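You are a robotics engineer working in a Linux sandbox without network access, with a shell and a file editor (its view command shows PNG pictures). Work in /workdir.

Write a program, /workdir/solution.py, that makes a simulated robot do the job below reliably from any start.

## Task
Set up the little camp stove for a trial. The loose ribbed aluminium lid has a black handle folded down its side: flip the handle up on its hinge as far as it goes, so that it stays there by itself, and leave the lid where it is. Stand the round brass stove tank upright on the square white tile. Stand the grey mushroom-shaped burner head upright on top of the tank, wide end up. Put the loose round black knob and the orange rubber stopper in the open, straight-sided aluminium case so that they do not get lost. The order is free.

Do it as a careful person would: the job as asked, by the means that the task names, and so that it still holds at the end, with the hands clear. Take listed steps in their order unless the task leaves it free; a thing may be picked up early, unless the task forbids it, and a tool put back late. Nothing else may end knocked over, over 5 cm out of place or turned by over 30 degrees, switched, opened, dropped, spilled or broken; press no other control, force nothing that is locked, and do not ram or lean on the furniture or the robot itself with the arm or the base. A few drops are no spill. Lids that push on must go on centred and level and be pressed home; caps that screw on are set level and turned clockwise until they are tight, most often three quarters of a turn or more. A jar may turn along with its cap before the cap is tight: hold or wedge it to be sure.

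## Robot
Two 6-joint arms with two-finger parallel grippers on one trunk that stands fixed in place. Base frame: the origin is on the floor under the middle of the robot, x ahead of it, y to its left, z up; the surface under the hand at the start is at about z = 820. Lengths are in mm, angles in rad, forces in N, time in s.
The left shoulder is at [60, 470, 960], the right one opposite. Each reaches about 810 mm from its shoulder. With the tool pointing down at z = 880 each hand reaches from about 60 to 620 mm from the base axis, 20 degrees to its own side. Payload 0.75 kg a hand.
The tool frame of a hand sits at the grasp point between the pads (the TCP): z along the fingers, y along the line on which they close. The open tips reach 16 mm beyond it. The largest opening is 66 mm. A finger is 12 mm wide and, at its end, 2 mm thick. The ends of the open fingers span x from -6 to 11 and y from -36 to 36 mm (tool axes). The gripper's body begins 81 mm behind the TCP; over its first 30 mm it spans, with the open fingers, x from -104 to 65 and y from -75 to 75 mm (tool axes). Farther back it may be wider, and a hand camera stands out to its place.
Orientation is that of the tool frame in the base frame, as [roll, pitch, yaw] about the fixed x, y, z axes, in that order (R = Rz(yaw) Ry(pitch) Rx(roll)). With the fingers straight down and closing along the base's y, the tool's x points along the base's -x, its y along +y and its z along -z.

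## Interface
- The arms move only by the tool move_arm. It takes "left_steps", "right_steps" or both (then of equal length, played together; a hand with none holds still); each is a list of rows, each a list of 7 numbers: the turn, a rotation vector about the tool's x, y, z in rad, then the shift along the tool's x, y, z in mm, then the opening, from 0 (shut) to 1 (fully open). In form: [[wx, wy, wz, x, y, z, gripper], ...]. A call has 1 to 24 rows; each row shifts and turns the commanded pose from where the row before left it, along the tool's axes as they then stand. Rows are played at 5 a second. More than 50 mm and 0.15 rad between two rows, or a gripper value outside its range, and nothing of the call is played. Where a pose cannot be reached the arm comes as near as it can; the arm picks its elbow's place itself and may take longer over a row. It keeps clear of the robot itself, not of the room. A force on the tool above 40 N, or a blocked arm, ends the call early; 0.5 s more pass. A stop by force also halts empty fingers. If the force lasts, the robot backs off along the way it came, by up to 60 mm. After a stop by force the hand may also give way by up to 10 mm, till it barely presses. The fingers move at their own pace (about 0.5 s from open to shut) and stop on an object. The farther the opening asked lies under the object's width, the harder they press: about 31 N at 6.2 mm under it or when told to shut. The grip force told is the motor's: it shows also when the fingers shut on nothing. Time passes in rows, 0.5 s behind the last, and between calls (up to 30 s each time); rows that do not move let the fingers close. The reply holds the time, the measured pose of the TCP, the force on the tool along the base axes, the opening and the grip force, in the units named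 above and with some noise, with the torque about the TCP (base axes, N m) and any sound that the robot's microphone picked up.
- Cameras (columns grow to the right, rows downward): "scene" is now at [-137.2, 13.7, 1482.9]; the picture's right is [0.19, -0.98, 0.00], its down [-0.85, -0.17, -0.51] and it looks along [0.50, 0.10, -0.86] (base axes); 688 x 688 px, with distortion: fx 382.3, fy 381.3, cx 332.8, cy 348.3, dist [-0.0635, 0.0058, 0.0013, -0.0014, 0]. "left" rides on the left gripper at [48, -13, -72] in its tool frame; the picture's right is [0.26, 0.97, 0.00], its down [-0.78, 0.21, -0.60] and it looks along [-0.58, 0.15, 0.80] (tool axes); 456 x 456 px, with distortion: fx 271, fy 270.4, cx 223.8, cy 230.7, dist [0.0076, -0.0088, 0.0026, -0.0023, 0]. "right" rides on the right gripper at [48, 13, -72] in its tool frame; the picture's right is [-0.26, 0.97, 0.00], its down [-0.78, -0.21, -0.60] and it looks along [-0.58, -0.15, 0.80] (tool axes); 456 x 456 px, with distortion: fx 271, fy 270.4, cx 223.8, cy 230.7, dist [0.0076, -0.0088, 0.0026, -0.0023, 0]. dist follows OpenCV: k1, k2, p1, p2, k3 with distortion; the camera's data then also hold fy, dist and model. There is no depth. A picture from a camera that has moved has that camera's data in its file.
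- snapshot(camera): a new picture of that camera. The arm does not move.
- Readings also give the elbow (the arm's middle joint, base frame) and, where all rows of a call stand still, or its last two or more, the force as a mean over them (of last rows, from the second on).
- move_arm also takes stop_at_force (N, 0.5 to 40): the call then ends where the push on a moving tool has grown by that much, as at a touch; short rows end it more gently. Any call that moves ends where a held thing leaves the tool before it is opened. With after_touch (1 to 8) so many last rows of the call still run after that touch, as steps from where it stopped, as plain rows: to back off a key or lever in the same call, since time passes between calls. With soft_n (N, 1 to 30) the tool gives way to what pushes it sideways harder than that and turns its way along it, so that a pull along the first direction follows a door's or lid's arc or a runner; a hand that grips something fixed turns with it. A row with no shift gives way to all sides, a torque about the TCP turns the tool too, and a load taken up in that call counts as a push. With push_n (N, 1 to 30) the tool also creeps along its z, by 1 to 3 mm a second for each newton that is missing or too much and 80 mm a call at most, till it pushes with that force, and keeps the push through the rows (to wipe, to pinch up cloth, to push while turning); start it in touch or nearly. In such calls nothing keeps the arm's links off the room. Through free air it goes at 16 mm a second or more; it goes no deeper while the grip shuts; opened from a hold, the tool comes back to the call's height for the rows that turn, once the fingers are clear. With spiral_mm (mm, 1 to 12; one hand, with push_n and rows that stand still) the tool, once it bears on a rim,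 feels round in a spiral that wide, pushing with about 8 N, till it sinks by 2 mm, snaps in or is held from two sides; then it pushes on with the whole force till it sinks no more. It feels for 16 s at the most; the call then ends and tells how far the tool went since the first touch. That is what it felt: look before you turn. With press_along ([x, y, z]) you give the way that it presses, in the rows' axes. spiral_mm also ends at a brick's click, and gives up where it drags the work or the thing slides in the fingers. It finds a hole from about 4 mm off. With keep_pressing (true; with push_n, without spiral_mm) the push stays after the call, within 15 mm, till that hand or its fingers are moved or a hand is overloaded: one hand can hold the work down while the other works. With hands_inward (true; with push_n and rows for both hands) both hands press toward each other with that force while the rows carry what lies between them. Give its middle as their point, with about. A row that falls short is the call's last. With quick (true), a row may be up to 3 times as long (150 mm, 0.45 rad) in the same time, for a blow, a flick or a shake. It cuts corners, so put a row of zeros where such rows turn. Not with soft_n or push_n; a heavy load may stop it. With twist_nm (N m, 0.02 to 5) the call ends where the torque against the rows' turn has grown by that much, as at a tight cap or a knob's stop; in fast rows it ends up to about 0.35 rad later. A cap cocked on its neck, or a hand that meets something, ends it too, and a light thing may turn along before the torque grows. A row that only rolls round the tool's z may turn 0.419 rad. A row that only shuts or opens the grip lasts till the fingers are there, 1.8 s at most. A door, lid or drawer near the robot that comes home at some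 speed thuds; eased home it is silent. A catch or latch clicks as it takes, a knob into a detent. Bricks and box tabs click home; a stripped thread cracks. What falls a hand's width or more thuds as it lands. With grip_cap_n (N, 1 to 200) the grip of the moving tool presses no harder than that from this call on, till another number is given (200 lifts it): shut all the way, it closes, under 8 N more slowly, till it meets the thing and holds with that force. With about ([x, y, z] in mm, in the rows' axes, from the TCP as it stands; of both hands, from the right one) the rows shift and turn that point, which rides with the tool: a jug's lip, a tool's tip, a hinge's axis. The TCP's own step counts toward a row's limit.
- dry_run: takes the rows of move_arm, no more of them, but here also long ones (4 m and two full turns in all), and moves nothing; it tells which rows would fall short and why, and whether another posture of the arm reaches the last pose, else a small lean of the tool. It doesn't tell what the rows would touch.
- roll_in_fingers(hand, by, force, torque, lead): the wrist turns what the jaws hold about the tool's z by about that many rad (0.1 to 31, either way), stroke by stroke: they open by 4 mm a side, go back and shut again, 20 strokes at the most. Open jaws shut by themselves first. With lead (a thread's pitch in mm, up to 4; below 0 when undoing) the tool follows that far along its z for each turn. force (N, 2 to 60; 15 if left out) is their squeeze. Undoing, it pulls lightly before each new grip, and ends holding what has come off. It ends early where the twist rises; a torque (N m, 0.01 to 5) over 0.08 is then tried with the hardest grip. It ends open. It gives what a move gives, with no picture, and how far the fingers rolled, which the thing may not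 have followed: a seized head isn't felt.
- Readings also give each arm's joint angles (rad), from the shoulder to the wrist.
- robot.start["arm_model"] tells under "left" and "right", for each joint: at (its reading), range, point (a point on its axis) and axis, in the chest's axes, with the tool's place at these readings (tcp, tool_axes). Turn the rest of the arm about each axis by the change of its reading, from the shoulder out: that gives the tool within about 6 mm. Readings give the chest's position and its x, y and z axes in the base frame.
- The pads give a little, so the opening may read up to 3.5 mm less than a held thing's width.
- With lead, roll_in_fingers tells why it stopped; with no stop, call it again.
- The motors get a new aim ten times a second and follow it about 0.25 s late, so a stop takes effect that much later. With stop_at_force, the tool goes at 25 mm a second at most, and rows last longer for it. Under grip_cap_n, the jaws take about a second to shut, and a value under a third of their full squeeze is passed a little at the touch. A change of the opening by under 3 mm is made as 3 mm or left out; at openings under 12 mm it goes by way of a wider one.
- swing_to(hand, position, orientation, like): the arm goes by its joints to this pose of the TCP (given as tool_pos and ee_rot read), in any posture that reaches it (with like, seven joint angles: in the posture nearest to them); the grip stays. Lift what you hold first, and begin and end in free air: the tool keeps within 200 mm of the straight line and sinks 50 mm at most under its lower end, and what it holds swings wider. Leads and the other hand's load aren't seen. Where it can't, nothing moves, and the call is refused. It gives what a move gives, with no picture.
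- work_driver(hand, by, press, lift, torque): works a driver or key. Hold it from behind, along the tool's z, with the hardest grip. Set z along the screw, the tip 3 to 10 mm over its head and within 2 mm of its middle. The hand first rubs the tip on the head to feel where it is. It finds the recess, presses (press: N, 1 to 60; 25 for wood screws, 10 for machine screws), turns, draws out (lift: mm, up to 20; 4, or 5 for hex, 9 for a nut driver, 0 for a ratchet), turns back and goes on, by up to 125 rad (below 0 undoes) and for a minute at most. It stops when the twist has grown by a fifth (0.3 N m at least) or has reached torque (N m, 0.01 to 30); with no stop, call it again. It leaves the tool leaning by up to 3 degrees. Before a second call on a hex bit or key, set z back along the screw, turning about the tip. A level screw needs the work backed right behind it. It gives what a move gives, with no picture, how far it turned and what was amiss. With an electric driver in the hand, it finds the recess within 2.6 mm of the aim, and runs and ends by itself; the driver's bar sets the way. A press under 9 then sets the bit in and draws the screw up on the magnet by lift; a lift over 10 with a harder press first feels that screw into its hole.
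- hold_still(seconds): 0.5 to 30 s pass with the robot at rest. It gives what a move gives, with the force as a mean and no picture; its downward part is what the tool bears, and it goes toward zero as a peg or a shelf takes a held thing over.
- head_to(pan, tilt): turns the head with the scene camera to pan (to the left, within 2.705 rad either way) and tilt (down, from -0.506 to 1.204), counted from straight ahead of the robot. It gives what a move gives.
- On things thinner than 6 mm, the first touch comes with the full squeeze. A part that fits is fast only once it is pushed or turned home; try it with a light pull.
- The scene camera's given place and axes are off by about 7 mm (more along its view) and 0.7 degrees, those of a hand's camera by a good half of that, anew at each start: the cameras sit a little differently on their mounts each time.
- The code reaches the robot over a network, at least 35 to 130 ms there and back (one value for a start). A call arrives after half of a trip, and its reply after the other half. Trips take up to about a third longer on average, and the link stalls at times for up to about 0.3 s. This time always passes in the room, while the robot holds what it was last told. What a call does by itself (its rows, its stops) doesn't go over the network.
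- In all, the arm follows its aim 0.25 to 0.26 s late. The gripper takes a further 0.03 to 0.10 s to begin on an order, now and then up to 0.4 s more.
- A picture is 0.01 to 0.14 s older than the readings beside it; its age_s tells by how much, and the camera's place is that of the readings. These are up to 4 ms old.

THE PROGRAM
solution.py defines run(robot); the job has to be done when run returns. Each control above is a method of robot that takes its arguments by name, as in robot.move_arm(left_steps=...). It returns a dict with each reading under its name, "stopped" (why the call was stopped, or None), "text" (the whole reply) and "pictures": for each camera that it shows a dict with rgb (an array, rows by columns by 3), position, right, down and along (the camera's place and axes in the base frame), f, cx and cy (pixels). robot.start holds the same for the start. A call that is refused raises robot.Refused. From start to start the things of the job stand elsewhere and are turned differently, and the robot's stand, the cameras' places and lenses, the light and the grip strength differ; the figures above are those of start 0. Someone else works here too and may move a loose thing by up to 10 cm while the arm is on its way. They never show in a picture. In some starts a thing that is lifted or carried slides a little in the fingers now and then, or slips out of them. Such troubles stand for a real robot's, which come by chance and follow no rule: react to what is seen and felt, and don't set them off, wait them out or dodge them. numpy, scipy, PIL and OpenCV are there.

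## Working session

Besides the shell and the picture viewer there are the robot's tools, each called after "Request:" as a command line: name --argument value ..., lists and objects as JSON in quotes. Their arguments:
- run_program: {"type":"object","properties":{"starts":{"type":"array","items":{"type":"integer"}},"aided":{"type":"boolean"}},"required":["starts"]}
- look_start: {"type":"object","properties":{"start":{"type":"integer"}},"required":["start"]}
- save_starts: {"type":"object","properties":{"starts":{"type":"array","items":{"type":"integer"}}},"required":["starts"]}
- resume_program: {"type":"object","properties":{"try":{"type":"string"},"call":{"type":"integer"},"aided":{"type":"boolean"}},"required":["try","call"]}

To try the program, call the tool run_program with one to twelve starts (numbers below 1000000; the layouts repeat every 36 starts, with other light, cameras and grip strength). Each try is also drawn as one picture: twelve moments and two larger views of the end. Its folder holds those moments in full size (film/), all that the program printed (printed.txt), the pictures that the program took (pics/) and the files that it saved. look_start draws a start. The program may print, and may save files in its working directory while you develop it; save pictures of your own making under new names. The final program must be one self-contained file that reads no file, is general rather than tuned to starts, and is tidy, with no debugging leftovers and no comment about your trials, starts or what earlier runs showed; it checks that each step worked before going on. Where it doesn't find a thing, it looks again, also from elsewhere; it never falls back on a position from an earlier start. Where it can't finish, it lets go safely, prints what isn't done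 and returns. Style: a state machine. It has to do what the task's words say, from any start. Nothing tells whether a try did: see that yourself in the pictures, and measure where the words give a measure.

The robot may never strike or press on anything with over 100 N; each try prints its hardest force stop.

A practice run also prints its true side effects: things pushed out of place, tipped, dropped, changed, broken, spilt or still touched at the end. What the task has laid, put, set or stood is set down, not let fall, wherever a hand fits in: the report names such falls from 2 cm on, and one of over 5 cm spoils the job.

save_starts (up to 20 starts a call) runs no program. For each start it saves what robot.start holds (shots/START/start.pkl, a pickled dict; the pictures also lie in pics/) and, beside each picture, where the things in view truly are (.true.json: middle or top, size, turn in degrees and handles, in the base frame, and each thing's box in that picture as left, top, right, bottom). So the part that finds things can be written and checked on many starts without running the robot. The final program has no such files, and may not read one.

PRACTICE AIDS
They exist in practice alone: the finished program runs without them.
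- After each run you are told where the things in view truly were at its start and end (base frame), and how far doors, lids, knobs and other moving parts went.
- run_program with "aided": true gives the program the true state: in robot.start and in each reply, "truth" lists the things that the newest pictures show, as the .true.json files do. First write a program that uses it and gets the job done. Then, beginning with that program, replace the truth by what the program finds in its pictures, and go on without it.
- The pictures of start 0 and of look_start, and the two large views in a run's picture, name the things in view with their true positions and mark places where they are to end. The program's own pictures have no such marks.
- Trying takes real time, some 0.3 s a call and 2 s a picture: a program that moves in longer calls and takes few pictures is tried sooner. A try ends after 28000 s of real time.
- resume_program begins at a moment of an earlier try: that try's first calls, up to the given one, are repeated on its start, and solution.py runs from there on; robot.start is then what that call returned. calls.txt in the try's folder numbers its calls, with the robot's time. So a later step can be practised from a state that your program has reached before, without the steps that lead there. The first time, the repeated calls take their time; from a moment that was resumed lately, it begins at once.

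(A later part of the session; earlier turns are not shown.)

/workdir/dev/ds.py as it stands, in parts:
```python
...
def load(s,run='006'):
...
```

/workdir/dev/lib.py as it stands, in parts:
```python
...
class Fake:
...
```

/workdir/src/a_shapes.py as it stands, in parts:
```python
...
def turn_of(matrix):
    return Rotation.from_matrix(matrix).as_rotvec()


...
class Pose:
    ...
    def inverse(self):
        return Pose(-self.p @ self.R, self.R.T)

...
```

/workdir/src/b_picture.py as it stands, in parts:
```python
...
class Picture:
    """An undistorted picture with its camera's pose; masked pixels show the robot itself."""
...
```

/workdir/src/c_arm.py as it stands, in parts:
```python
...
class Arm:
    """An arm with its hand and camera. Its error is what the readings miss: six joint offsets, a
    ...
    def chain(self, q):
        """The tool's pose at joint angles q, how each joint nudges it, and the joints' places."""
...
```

```bash
cd /workdir/dev; cat > u8.py <<'E'
from lib import *
st,log=pickle.load(open(f'../runs/{sys.argv[1]}/log.pkl','rb')); A={s:Arm(Fake(st),s) for s in('left','right')}; D=[];E=[]; last=st
for name,k,r in log:
    if name!='snapshot':
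        last=r
        if name=='hold_still': print(r['left_joint angles'],r['left_tool_pos'],r['left_ee_rot'])
        for s,a in A.items():
            t=a.chain(np.array(r[s+'_joint angles'])[a.joints])[0]; E.append(np.r_[t.p-r[s+'_tool_pos'],1e3*turn_of(t.R@Rotation.from_euler('xyz',r[s+'_ee_rot']).as_matrix().T)])
    elif k['camera']!='scene':
        a=A[k['camera']]; t=Picture(r['pictures'][a.side]).told; m=a.chain(np.array(last[a.side+'_joint angles'])[a.joints])[0].inverse()@t
        D.append(np.r_[a.side=='left',m.p,turn_of(m.R)*1e3])
D=np.array(D)
for v in(0,1): print('cam',D[D[:,0]==v].std(0),D[D[:,0]==v].mean(0))
print('fk',np.array(E).std(0)); print({k:v for k,v in r['pictures'].items()} if 0 else [ (k,v) for k,v in st['pictures']['left'].items() if k!='rgb'])
E
python3 u8.py 008_start8; grep '^    #' ../runs/008_start8/log.txt | awk '{print $1,$2,$0}' | sed 's/.*miss/miss/; s/ gap.*//' | head -60 | paste - - - | cut -c1-150
```

```text
[0.829, 0.559, 0.0, 1.107, 0.063, 1.431, 0.017] [400.3, 80.2, 955.5] [-3.079, 0.045, 2.341]
[0.829, 0.559, 0.0, 1.108, 0.063, 1.431, 0.017] [400.5, 80.5, 955.2] [-3.079, 0.044, 2.34]
[0.829, 0.559, 0.0, 1.108, 0.063, 1.431, 0.017] [400.4, 80.6, 954.9] [-3.079, 0.044, 2.34]
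[0.829, 0.559, 0.0, 1.108, 0.063, 1.431, 0.017] [400.2, 80.7, 954.6] [-3.079, 0.042, 2.341]
[0.829, 0.56, 0.0, 1.115, 0.063, 1.419, 0.017] [400.5, 80.1, 951.8] [-3.079, 0.045, 2.34]
[0.829, 0.56, 0.0, 1.117, 0.063, 1.419, 0.017] [400.7, 80.2, 951.5] [-3.079, 0.045, 2.34]
[0.829, 0.56, 0.0, 1.117, 0.063, 1.419, 0.017] [400.6, 80.3, 951.2] [-3.079, 0.044, 2.342]
[0.829, 0.56, 0.0, 1.119, 0.063, 1.419, 0.017] [400.7, 80.4, 950.8] [-3.079, 0.044, 2.342]
[0.827, 0.552, 0.0, 1.086, 0.063, 1.459, 0.019] [400.2, 81.3, 965.8] [-3.079, 0.045, 2.341]
[0.827, 0.55, 0.0, 1.084, 0.063, 1.459, 0.019] [400.3, 81.2, 966.4] [-3.077, 0.047, 2.34]
[0.827, 0.55, 0.0, 1.084, 0.063, 1.461, 0.019] [400.6, 81.0, 967.0] [-3.077, 0.047, 2.34]
[0.827, 0.548, 0.0, 1.082, 0.063, 1.461, 0.019] [400.7, 80.9, 967.5] [-3.077, 0.049, 2.34]
[0.827, 0.548, 0.0, 1.07, 0.063, 1.475, 0.019] [400.3, 81.4, 972.1] [-3.077, 0.049, 2.34]
[0.827, 0.546, 0.0, 1.068, 0.063, 1.477, 0.019] [400.5, 80.9, 972.7] [-3.077, 0.049, 2.34]
[0.827, 0.546, 0.0, 1.068, 0.063, 1.477, 0.019] [400.6, 81.1, 973.4] [-3.077, 0.051, 2.34]
[0.827, 0.546, 0.0, 1.066, 0.063, 1.477, 0.019] [400.6, 81.0, 973.9] [-3.077, 0.052, 2.34]
cam [0.   0.23 0.21 0.22 0.83 0.81 0.8 ] [   0.     47.9    12.72  -72.58 -447.21 -583.55 1759.69]
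cam [0.   0.23 0.2  0.5  0.94 0.65 0.54] [   1.     49.17  -12.33  -72.09 -544.21 -419.08 1264.75]
fk [0.23 0.24 0.27 0.86 0.96 1.16]
[('position', array([ 227.9,  209.6, 1211.6])), ('right', array([-0.25,  0.97,  0.01])), ('down', array([0.78, 0.2 , 0.59])), ('along', array([ 0.57,  0.16, -0.81])), ('f', 271.0), ('cx', 223.8), ('cy', 230.7), ('fy', 270.4), ('dist', array([ 0.01, -0.01,  0.  , -0.  ,  0.  ])), ('model', 'radial'), ('age_s', 0.114)]
miss [ 1.7  0.4 -0.4] ang 0.5	miss [1.4 1.  0.5] ang 1.1	miss [-2.7 -2.9 11.3] ang 1.3
miss [-0.5  0.8 -4.1] ang 0.5	miss [-0.6  0.8  1.3] ang 0.3	miss [-0.2  0.4 -1. ] ang 0.3
miss [-0.4  0.7 -2.6] ang 0.3	miss [ 0.5 -1.   1. ] ang 0.0	miss [ 0.6 -0.5  0.8] ang 0.1
miss [-1.   2.1  0.5] ang 0.2	miss [ 0.8 -0.2 -0.8] ang 0.1	miss [ 0.5  0.3 -0.3] ang 0.2
miss [-1.8 -1.1  1.3] ang 0.3	miss [-0.3 -1.3  0.7] ang 0.4	miss [ 3.1 -1.7  3.7] ang 0.7
miss [ 0.2  1.2 -0.6] ang 0.2	miss [ 0.3 -0.2  2.3] ang 0.3	miss [ 2.2 -1.9  4.8] ang 1.0
miss [ 0.  -0.3 -1.4] ang 0.2	miss [-0.8  0.6 -1.8] ang 0.4	miss [0.6 0.3 9.3] ang 0.4
miss [ 1.6 -1.4  1.1] ang 0.6	miss [-0.5  0.3 -0.8] ang 0.2	miss [-1.2 -0.6 -0.5] ang 0.3
miss [-0.1 -1.8  0.4] ang 0.3	miss [-0.3 -1.   1.7] ang 0.3	miss [-0.1  0.4  0.1] ang 0.1
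miss [ 0.8 -0.4  2.3] ang 0.5	miss [ 1.2 -1.6  2.5] ang 0.6	miss [-0.8 -0.2 -1.8] ang 0.2
miss [-1.3  0.5 -0.5] ang 0.6	miss [ 1.3 -0.4  0.6] ang 0.1	miss [ 1.6 -1.8  1.9] ang 0.6
miss [-0.8  0.2 -0.9] ang 0.1	miss [ 0.   1.  -1.1] ang 0.1	miss [1.7 0.4 2.7] ang 0.4
miss [-0.6  0.3 -0.4] ang 0.5	miss [ 1.1 -0.1  1.9] ang 0.3	miss [ 1.4  0.7 -0.4] ang 0.3
miss [ 0.4 -0.6 -0.8] ang 1.7	miss [0.9 3.1 6.9] ang 1.1	miss [ 0.1 -1.   0.6] ang 0.3
miss [ 0.3 -1.5 -3.4] ang 0.4	miss [ 0.1 -0.2  0.3] ang 0.5	miss [-1.5 -1.9  0.6] ang 0.4
miss [-0.2  0.3  0.8] ang 0.2	miss [-0.1  0.7 -0.2] ang 0.2	miss [-0.1  0.6 -0.4] ang 0.4
miss [ 0.4 -0.2 -0.3] ang 0.1	miss [ 1.4  0.1 -0.9] ang 0.2	miss [0.1 1.5 1.5] ang 0.3
miss [ 0.5 -0.1 -0.2] ang 0.4	miss [1.  1.  1.4] ang 0.5	miss [0.8 1.  1.6] ang 0.3
miss [0.8 0.8 0.8] ang 0.2	miss [-1.  -0.1 -0.5] ang 0.2	miss [-0.9 -0.8 -2.1] ang 0.4
miss [ 0.3 -0.2  1.4] ang 0.1	miss [0.7 0.7 0.7] ang 0.4	miss [0.  0.9 0.3] ang 0.3
```

```bash
cd /workdir && ls -la . src dev tmp runs | head -100 && wc -l src/*.py && cat src/a_shapes.py
```

```text
.:
total 108
drwxr-xr-x  9 agent agent  4096 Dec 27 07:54 .
drwxr-xr-x 22 root  root   4096 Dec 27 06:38 ..
-rw-r--r--  1 agent agent   515 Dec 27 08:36 build.py
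drwxr-xr-x  2 agent agent  4096 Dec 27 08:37 dev
drwxr-xr-x  2 agent agent  4096 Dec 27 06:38 pics
drwxr-xr-x 14 agent agent  4096 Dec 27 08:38 runs
drwxr-xr-x 38 agent agent  4096 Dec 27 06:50 shots
-rw-r--r--  1 agent agent 67688 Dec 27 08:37 solution.py
drwxr-xr-x  2 agent agent  4096 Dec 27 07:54 src
drwxr-xr-x  3 agent agent  4096 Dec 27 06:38 start0
drwxr-xr-x  2 agent agent  4096 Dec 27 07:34 tmp

dev:
total 124
drwxr-xr-x 2 agent agent 4096 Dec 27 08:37 .
drwxr-xr-x 9 agent agent 4096 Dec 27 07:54 ..
-rw-r--r-- 1 agent agent 3553 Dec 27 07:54 devtail.py
-rw-r--r-- 1 agent agent 2320 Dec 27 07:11 ds.py
-rw-r--r-- 1 agent agent 1457 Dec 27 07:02 k0.py
-rw-r--r-- 1 agent agent 1249 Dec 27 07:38 lib.py
-rw-r--r-- 1 agent agent 6181 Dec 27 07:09 mounts.pkl
-rw-r--r-- 1 agent agent  964 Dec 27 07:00 t1.py
-rw-r--r-- 1 agent agent 2626 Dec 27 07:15 t10.py
-rw-r--r-- 1 agent agent 1240 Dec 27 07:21 t11.py
-rw-r--r-- 1 agent agent  673 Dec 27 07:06 t2.py
-rw-r--r-- 1 agent agent 1198 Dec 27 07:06 t3.py
-rw-r--r-- 1 agent agent 1723 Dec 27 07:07 t4.py
-rw-r--r-- 1 agent agent 3849 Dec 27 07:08 t5.py
-rw-r--r-- 1 agent agent 1826 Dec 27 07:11 t6.py
-rw-r--r-- 1 agent agent 1551 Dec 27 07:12 t7.py
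-rw-r--r-- 1 agent agent 2298 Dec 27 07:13 t8.py
-rw-r--r-- 1 agent agent 1701 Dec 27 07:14 t9.py
-rw-r--r-- 1 agent agent  754 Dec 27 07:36 u1.py
-rw-r--r-- 1 agent agent  725 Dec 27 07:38 u2.py
-rw-r--r-- 1 agent agent 1060 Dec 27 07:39 u3.py
-rw-r--r-- 1 agent agent 1195 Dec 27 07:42 u4.py
-rw-r--r-- 1 agent agent 1090 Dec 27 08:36 u5.py
-rw-r--r-- 1 agent agent 1688 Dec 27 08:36 u6.py
-rw-r--r-- 1 agent agent 1700 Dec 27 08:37 u7.py
-rw-r--r-- 1 agent agent  983 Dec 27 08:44 u8.py
-rw-r--r-- 1 agent agent 8554 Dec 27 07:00 v0.py
-rw-r--r-- 1 agent agent 1553 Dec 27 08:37 x1.py

runs:
total 56
drwxr-xr-x 14 agent agent 4096 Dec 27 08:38 .
drwxr-xr-x  9 agent agent 4096 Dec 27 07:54 ..
drwxr-xr-x  4 agent agent 4096 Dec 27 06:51 003_start0
drwxr-xr-x  4 agent agent 4096 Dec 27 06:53 004_start0
drwxr-xr-x  4 agent agent 4096 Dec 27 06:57 005_start0
drwxr-xr-x  4 agent agent 4096 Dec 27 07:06 006_start0
drwxr-xr-x  4 agent agent 4096 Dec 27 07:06 006_start1
drwxr-xr-x  4 agent agent 4096 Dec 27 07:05 006_start2
drwxr-xr-x  4 agent agent 4096 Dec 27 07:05 006_start4
drwxr-xr-x  4 agent agent 4096 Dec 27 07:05 006_start7
drwxr-xr-x  4 agent agent 4096 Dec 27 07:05 006_start9
drwxr-xr-x  4 agent agent 4096 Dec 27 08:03 007_start0
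drwxr-xr-x  4 agent agent 4096 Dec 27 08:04 007_start1
drwxr-xr-x  4 agent agent 4096 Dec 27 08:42 008_start8

src:
total 76
drwxr-xr-x 2 agent agent  4096 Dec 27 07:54 .
drwxr-xr-x 9 agent agent  4096 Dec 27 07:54 ..
-rw-r--r-- 1 agent agent 14802 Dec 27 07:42 a_shapes.py
-rw-r--r-- 1 agent agent  9877 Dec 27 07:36 b_picture.py
-rw-r--r-- 1 agent agent 11413 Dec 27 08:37 c_arm.py
-rw-r--r-- 1 agent agent 11549 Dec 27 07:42 d_world.py
-rw-r--r-- 1 agent agent  7723 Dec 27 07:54 e_plans.py
-rw-r--r-- 1 agent agent  7122 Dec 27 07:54 f_job.py

tmp:
total 1257244
drwxr-xr-x 2 agent agent      4096 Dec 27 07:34 .
drwxr-xr-x 9 agent agent      4096 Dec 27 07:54 ..
-rw-r--r-- 1 agent agent   1111330 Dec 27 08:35 a.png
-rw-r--r-- 1 agent agent 630572449 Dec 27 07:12 all.pkl
-rw-r--r-- 1 agent agent 630348165 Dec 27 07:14 all2.pkl
-rw-r--r-- 1 agent agent    899217 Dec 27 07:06 b.png
-rw-r--r-- 1 agent agent   2486648 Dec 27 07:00 f00.png
-rw-r--r-- 1 agent agent   1302734 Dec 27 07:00 f01.png
-rw-r--r-- 1 agent agent   1200891 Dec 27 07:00 f02.png
-rw-r--r-- 1 agent agent   1299601 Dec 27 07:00 f03.png
-rw-r--r-- 1 agent agent   1295146 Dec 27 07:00 f04.png
-rw-r--r-- 1 agent agent   1268466 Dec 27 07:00 f05.png
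-rw-r--r-- 1 agent agent   1319899 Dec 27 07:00 f06.png
-rw-r--r-- 1 agent agent   1361918 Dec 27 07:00 f07.png
-rw-r--r-- 1 agent agent   1297008 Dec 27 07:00 f08.png
-rw-r--r-- 1 agent agent   1313104 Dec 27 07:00 f09.png
-rw-r--r-- 1 agent agent   1297114 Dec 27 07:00 f10.png
-rw-r--r-- 1 agent agent   1068604 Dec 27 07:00 f11.png
-rw-r--r-- 1 agent agent   1049941 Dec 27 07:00 f12.png
-rw-r--r-- 1 agent agent   1075308 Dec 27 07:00 f13.png
-rw-r--r-- 1 agent agent   1057827 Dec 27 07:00 f14.png
-rw-r--r-- 1 agent agent   1064887 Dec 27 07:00 f15.png
-rw-r--r-- 1 agent agent   1119569 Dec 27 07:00 f16.png
-rw-r--r-- 1 agent agent   2525671 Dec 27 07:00 f17.png
-rw-r--r-- 1 agent agent       507 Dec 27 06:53 mont.py
  349 src/a_shapes.py
  181 src/b_picture.py
  232 src/c_arm.py
  225 src/d_world.py
  144 src/e_plans.py
  179 src/f_job.py
 1310 total
"""Set up the camp stove: tank on the tile, burner head on the tank, knob and stopper in the
case, and the lid's handle flipped over to its stop.

Things are found by fitting their outlines to the pictures. One Kalman filter holds their places
together with the errors of the arms' joints and of the scene camera, so every look tells both
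where the things are and where the fingers truly are. A state machine (Job) does the work.
Lengths are in mm, angles in rad.
"""
from collections import namedtuple
from functools import cached_property

import cv2
import numpy as np
from scipy.spatial.transform import Rotation

TABLE = 820.0
UP = np.array([0.0, 0.0, 1.0])
DOWN = np.diag([-1.0, 1.0, -1.0])


# ---------------------------------------------------------------- geometry

def turn(vector):
    return Rotation.from_rotvec(vector).as_matrix()


def turn_of(matrix):
    return Rotation.from_matrix(matrix).as_rotvec()


def squared_up(matrix):
    u, _, vt = np.linalg.svd(matrix)
    return u @ vt


def norm(v):
    return np.linalg.norm(v, axis=-1)


def unit(v):
    return v / (norm(v)[..., None] + 1e-9)


def wrapped(angle):
    return (angle + np.pi) % (2 * np.pi) - np.pi


def bearing(v):
    return np.arctan2(v[..., 1], v[..., 0])


def grid(*axes):
    return np.stack(np.meshgrid(*axes, indexing="ij"), -1).reshape(-1, len(axes))


class Pose:
    """A place p with axes R (as columns)."""

    def __init__(self, p, R=np.eye(3)):
        self.p, self.R = np.array(p, float), R

    def __matmul__(self, other):
        return Pose(self.out(other.p), self.R @ other.R)

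    def out(self, points):
        return points @ self.R.T + self.p

    def into(self, points):
        return (points - self.p) @ self.R

    def inverse(self):
        return Pose(-self.p @ self.R, self.R.T)

    def shifted(self, by):
        return Pose(self.p + by, self.R)

    def nudged(self, six):
        """Shifted by six[:3] and turned about its own place by six[3:]."""
        return Pose(self.p + six[:3], turn(six[3:]) @ self.R)


def nudge_rows(points, gains, pivot):
    """How measures with these gains at these points change as a pose at the pivot is nudged."""
    return np.c_[gains, np.cross(points - pivot, gains)]


def hand_axes(yaw, lean=0.0, side=0.0):
    """Fingers down, leaning along the yaw's direction and to its side; takes arrays as well."""
    yaw, lean, side = np.broadcast_arrays(yaw, lean, side)
    return turn(yaw[..., None] * UP) @ turn(np.stack([side, -lean, 0 * yaw], -1)) @ DOWN


def hand_angles(axes):
    """The inverse of hand_axes."""
    m = axes @ DOWN
    yaw = np.arctan2(m[1, 0] - m[0, 1], m[0, 0] + m[1, 1])
    side, back, _ = turn_of(turn(-yaw * UP) @ m)
    return np.array([yaw, -back, side])


def carried(points, places, axes):
    """The points of a body at each of many poses."""
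    return points @ axes.swapaxes(-1, -2) + places[..., None, :]


def over(value, limit):
    return np.maximum(value - limit, 0)


def minimise(cost, low, high, count=300, rounds=10):
    """An evolutionary search in a box; cost takes many samples at once. Returns (cost, sample)."""
    random = np.random.default_rng(0)
    low, high = np.array(low, float), np.array(high, float)
    samples = random.uniform(low, high, (4 * count, len(low)))
    costs = np.concatenate([cost(part) for part in np.split(samples, 4)])
    for jitter in 0.05 * 0.7 ** np.arange(rounds):
        best = np.argsort(costs)[:count // 10]
        a, b, c = samples[random.choice(best, (3, count))]
        fresh = a + random.uniform(0, 0.8, (count, 1)) * (b - c)
        fresh = np.clip(fresh + jitter * (high - low) * random.normal(size=a.shape), low, high)
        samples, costs = np.r_[samples[best], fresh], np.r_[costs[best], cost(fresh)]
    return costs.min(), samples[costs.argmin()]


# ---------------------------------------------------------------- shapes

class Turned:
    """A round body, given by its profile of (radius, height) points. The origin is its middle."""

    def __init__(self, profile):
        profile = np.array(profile, float)
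        self.radius, self.height = profile.max(0)
        self.profile = profile - [0, self.height / 2]
        self.steps = np.diff(self.profile, axis=0)
        slopes = np.unwrap(np.arctan2(-self.steps[:, 0], self.steps[:, 1]))
        bends = np.append(np.diff(slopes), 0.0)
        samples, self.creases = [], []
        for start, step, slope, bend in zip(self.profile, self.steps, slopes, bends):
            for t in np.linspace(0, 1, 2 + int(norm(step) / 1.5)):
                samples.append([*(start + t * step), slope, t < 1 or bend > -0.3])
            if abs(bend) > 0.6:
                self.creases.append((*(start + step), slope, slope + bend))
        self.samples = np.array(samples)
        self.normals = np.c_[np.cos(slopes), np.sin(slopes)]
        self.around = np.linspace(0, 2 * np.pi, int(np.clip(3 * self.radius, 48, 120)) + 1)
        sides = self.samples[abs(np.cos(self.samples[:, 2])) > 0.2][:, :2]
        picks = sides[np.linspace(0, len(sides) - 1, 40).astype(int)] * [0.7, 0.9]
        spiral = 2.4 * np.arange(len(picks))
        self.core = np.c_[picks[:, 0] * np.cos(spiral), picks[:, 0] * np.sin(spiral), picks[:, 1]]

    def contour(self, eye):
        """Points of the silhouette and the creases as seen from the eye, with their normals."""
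        angle = self.around
        towards = eye[0] * np.cos(angle) + eye[1] * np.sin(angle)
        r, z, slope, convex = self.samples.T
        facing = (np.cos(slope)[:, None] * (towards - r[:, None])
                  + (np.sin(slope) * (eye[2] - z))[:, None])
        i, j = np.nonzero((facing[:-1] * facing[1:] < 0) & (convex[:-1, None] > 0))
        t = facing[i, j] / (facing[i, j] - facing[i + 1, j])
        between = self.samples[i, :3] + t[:, None] * (self.samples[i + 1, :3] - self.samples[i, :3])
        rings = [np.c_[between, angle[j], towards[j]]]
        for ring_r, ring_z, before, after in self.creases:
            seen = np.ones(len(angle), bool)
            for side in (before, after):
                seen &= np.cos(side) * (towards - ring_r) + np.sin(side) * (eye[2] - ring_z) > 0
            ring = np.tile([ring_r, ring_z, (before + after) / 2], (seen.sum(), 1))
            rings.append(np.c_[ring, angle[seen], towards[seen]])
        rings = np.concatenate(rings)
        grazing = np.arctan2(rings[:, 0] - rings[:, 4], eye[2] - rings[:, 1])
        rings[:, 2] = grazing + np.pi * (np.cos(grazing - rings[:, 2]) < 0)
        i, j = np.nonzero(facing[:, :-1] * facing[:, 1:] < 0)
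        t = facing[i, j] / (facing[i, j] - facing[i, j + 1])
        flanks = np.c_[self.samples[i, :3], angle[j] + t * angle[1]]
        r, z, slope, angle = np.concatenate([rings[:, :4], flanks]).T
        radial = np.c_[np.cos(angle), np.sin(angle)]
        return np.c_[radial * r[:, None], z], np.c_[radial * np.cos(slope)[:, None], np.sin(slope)]

    def off_profile(self, r, z):
        """Distances to each piece of the profile; r and z end in an axis for the pieces."""
        dr, dz = r - self.profile[:-1, 0], z - self.profile[:-1, 1]
        sr, sz = self.steps.T
        t = np.clip((dr * sr + dz * sz) / (sr * sr + sz * sz), 0, 1)
        return np.hypot(dr - t * sr, dz - t * sz)

    def hides(self, points, eye):
        """Whether the body lies between each point and the eye."""
        p, ray = points[:, None], unit(eye - points)[:, None]
        a, b = self.normals.T
        level = (self.normals * self.profile[:-1]).sum(1) - b * p[..., 2]
        rise = b * ray[..., 2]
        qa = a * a * (ray[..., :2] ** 2).sum(-1) - rise ** 2
        qb = a * a * (ray[..., :2] * p[..., :2]).sum(-1) + level * rise
        qc = a * a * (p[..., :2] ** 2).sum(-1) - level ** 2
        root = np.sqrt(np.maximum(qb * qb - qa * qc, 0))
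        hidden = np.zeros(len(points), bool)
        for sign in (-1, 1):
            t = (sign * root - qb) / np.where(abs(qa) < 1e-9, 1e-9, qa)
            hit = p + t[..., None] * ray
            on = self.off_profile(norm(hit[..., :2]), hit[..., 2]) < 0.01
            hidden |= (on & (t > 1.5) & (t < norm(eye - points)[:, None])).any(1)
        return hidden

    def middle_height(self, tilt):
        """How high the middle is when the body rests with its axis tilted so far."""
        return (self.profile @ [abs(np.sin(tilt)), -np.cos(tilt)]).max(0)

    @cached_property
    def skin(self):
        """Points round the wide parts of the body."""
        r, z = self.profile[self.profile[:, 0] > 0.6 * self.radius].T
        angle = np.arange(16)[:, None] * np.pi / 8
        return np.stack([r * np.cos(angle), r * np.sin(angle), z + 0 * angle], -1).reshape(-1, 3)


class Lid(Turned):
    """The lid with its strap handle, which is hinged at the rim on the +x side and whose hooked
    end lies over the top while it is folded."""
    HINGE = np.array([57.4, 0.0, 4.0])
    HALF_WIDTH = 6.0
    STOP = np.pi / 2

    def __init__(self, profile):
        super().__init__(profile)
        self.opened = 0.0
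        bend = np.linspace(0, np.pi / 2, 7)
        x = np.r_[np.full(14, 58.3), 47.3 + 11 * np.cos(bend), np.linspace(44.5, 34.5, 5)]
        z = np.r_[np.linspace(7, 45, 14), 48.3 + 11 * np.sin(bend), np.full(5, 59.3)]
        spine = np.c_[x, 0 * x, z] - self.HINGE
        along, across = unit(np.gradient(spine, axis=0)), np.array([0.0, 1.0, 0.0])
        tip = spine[-1] + np.linspace(-4, 4, 8)[:, None] * across
        self.strap = np.r_[spine + self.HALF_WIDTH * across, spine - self.HALF_WIDTH * across, tip]
        self.outwards = np.repeat([across, -across, along[-1]], [len(spine), len(spine), len(tip)], 0)
        self.tangents = np.r_[along, along, np.tile(across, (len(tip), 1))]

    def hinge(self, opened):
        """The strap's frame in the lid's."""
        return Pose(self.HINGE - UP * self.height / 2, turn([0, opened, 0]))


class Tile:
    """A square slab. The origin is its middle."""

    def __init__(self, side, height):
        self.half, self.height, self.radius = side / 2, height, side / np.sqrt(2)
        spread = np.linspace(-0.8, 0.8, 6) * self.half
        self.core = grid(spread, spread, [height / 2])

    def contour(self, eye):
        edge = grid([self.half], np.linspace(-0.94, 0.94, 24) * self.half, [self.height / 2])
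        sides = turn(np.outer(np.arange(4) * np.pi / 2, UP))
        points = np.concatenate([edge @ side.T for side in sides])
        return points, unit(np.cross(np.repeat(sides[:, :, 1], len(edge), 0), eye - points))

    def hides(self, points, eye):
        return np.zeros(len(points), bool)

    def middle_height(self, tilt):
        return self.height / 2


Hold = namedtuple("Hold", "height depth width")
Seat = namedtuple("Seat", "radius height")


class Thing:
    """A thing of the job. It rests at a pose, or is held at a pose (grip) in a hand's frame.
    colour: ranges of brightness, redness and yellowness, as log ratios to the bench.
    hold:   at which height of it the pads bear, how far behind their tips, and its width there.
    seat:   where other things can rest on it or in it.
    yaws, toppled: the turns that look different, and the tilts at which it may lie."""

    def __init__(self, name, shape, colour, hold=None, seat=None, yaws=(0.0,), toppled=()):
        self.name, self.shape, self.colour = name, shape, np.array(colour)
        self.hold, self.seat, self.yaws, self.toppled = hold, seat, yaws, toppled
        self.pose = self.holder = self.grip = None
        self.missing, self.dropped = True, False
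        self.up = UP  # which of its own directions is to point up when it is set down

    @property
    def tilt(self):
        return np.arccos(np.clip(self.pose.R[2, 2], -1, 1))

    @property
    def upright(self):
        return self.tilt < 0.3

    @property
    def base(self):
        return self.pose.p[2] - self.shape.middle_height(self.tilt)

    @property
    def top(self):
        return self.pose.p[2] + self.shape.middle_height(np.pi - self.tilt)

    @property
    def floor(self):
        return self.base + self.seat.height

    def resting(self, xy, floor, yaw=0.0, tilt=0.0):
        place = [xy[0], xy[1], floor + self.shape.middle_height(tilt)]
        return Pose(place, turn(UP * yaw) @ turn([0, tilt, 0]))

    def apart(self, other):
        return norm(self.pose.p[:2] - other.pose.p[:2])

    def distance(self, points):
        """Signed distance of each point from the cylinder round the thing."""
        local = self.pose.into(points)
        out = np.hypot(local[..., 0], local[..., 1]) - self.shape.radius
        up = abs(local[..., 2]) - self.shape.height / 2
        return np.where((out > 0) & (up > 0), np.hypot(out, up), np.maximum(out, up))

    def rests_on(self, other):
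        return bool(other is not self and other.seat and self.apart(other) < other.seat.radius
                    and abs(self.base - other.floor) < 2)


BORE = 51.2  # the radius of the case inside
GOALS = {"tank": "tile", "knob": "case", "stopper": "case", "head": "tank"}


def make_things():
    """The things of the job by name, those that are easiest to tell first."""
    tank = Turned([(0, 0), (29.2, 0), (30.9, 1.5), (30.9, 39), (30.1, 42), (28.6, 44.6),
                   (26.1, 46.9), (18, 51.5), (7, 55.8), (7, 66), (0, 66)])
    head = Turned([(0, 0), (19.8, 0), (19.8, 4), (7.1, 7.2), (7.1, 36), (23.8, 36), (23.9, 46),
                   (16, 48.3), (8, 49.6), (0, 50)])
    knob = Turned([(0, 0), (18.3, 0), (18.4, 8), (17.7, 12), (17.4, 15), (4.5, 18), (0, 18)])
    stopper = Turned([(0, 0), (13.4, 0), (11, 25.7), (0, 25.7)])
    case = Turned([(0, 0), (52.2, 0), (52.4, 75), (BORE, 75), (BORE, 1.5), (0, 1.5)])
    lid = Lid([(0, 0), (55.6, 0), (55.6, 3), (54.3, 4), (54.1, 44), (53.9, 48.6), (51.8, 52.8),
               (47.8, 55.3), (43, 56), (0, 56.6)])
    things = [
        Thing("tile", Tile(90, 6), [(0.7, 2), (-0.2, 0.08), (-0.2, 0.08)],
              seat=Seat(45, 6), yaws=np.arange(18) * np.pi / 36),
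        Thing("tank", tank, [(-2, 2), (0.08, 0.32), (0.35, 1.2)],
              hold=Hold(27, 6, 61.8), seat=Seat(7, 66), toppled=(1.571,)),
        Thing("lid", lid, [(-0.3, 1.1), (-0.12, -0.03), (-0.1, -0.01)], seat=Seat(45, 56.3)),
        Thing("case", case, [(-0.5, 0.9), (-0.12, -0.03), (-0.1, -0.01)], seat=Seat(42, 1.5)),
        Thing("stopper", stopper, [(-2, 2), (0.38, 0.9), (0.15, 0.6)],
              hold=Hold(15, 4, 24.6), toppled=(1.664, np.pi)),
        Thing("knob", knob, [(-1.6, -0.35), (-0.09, 0.0), (-0.22, -0.07)],
              hold=Hold(10, 3, 36.4), toppled=(1.571, np.pi)),
        Thing("head", head, [(-0.9, 0.9), (-0.03, 0.04), (0.045, 0.16)],
              hold=Hold(38, 12, 47.7), toppled=(1.46, np.pi)),
    ]
    return {thing.name: thing for thing in things}
```

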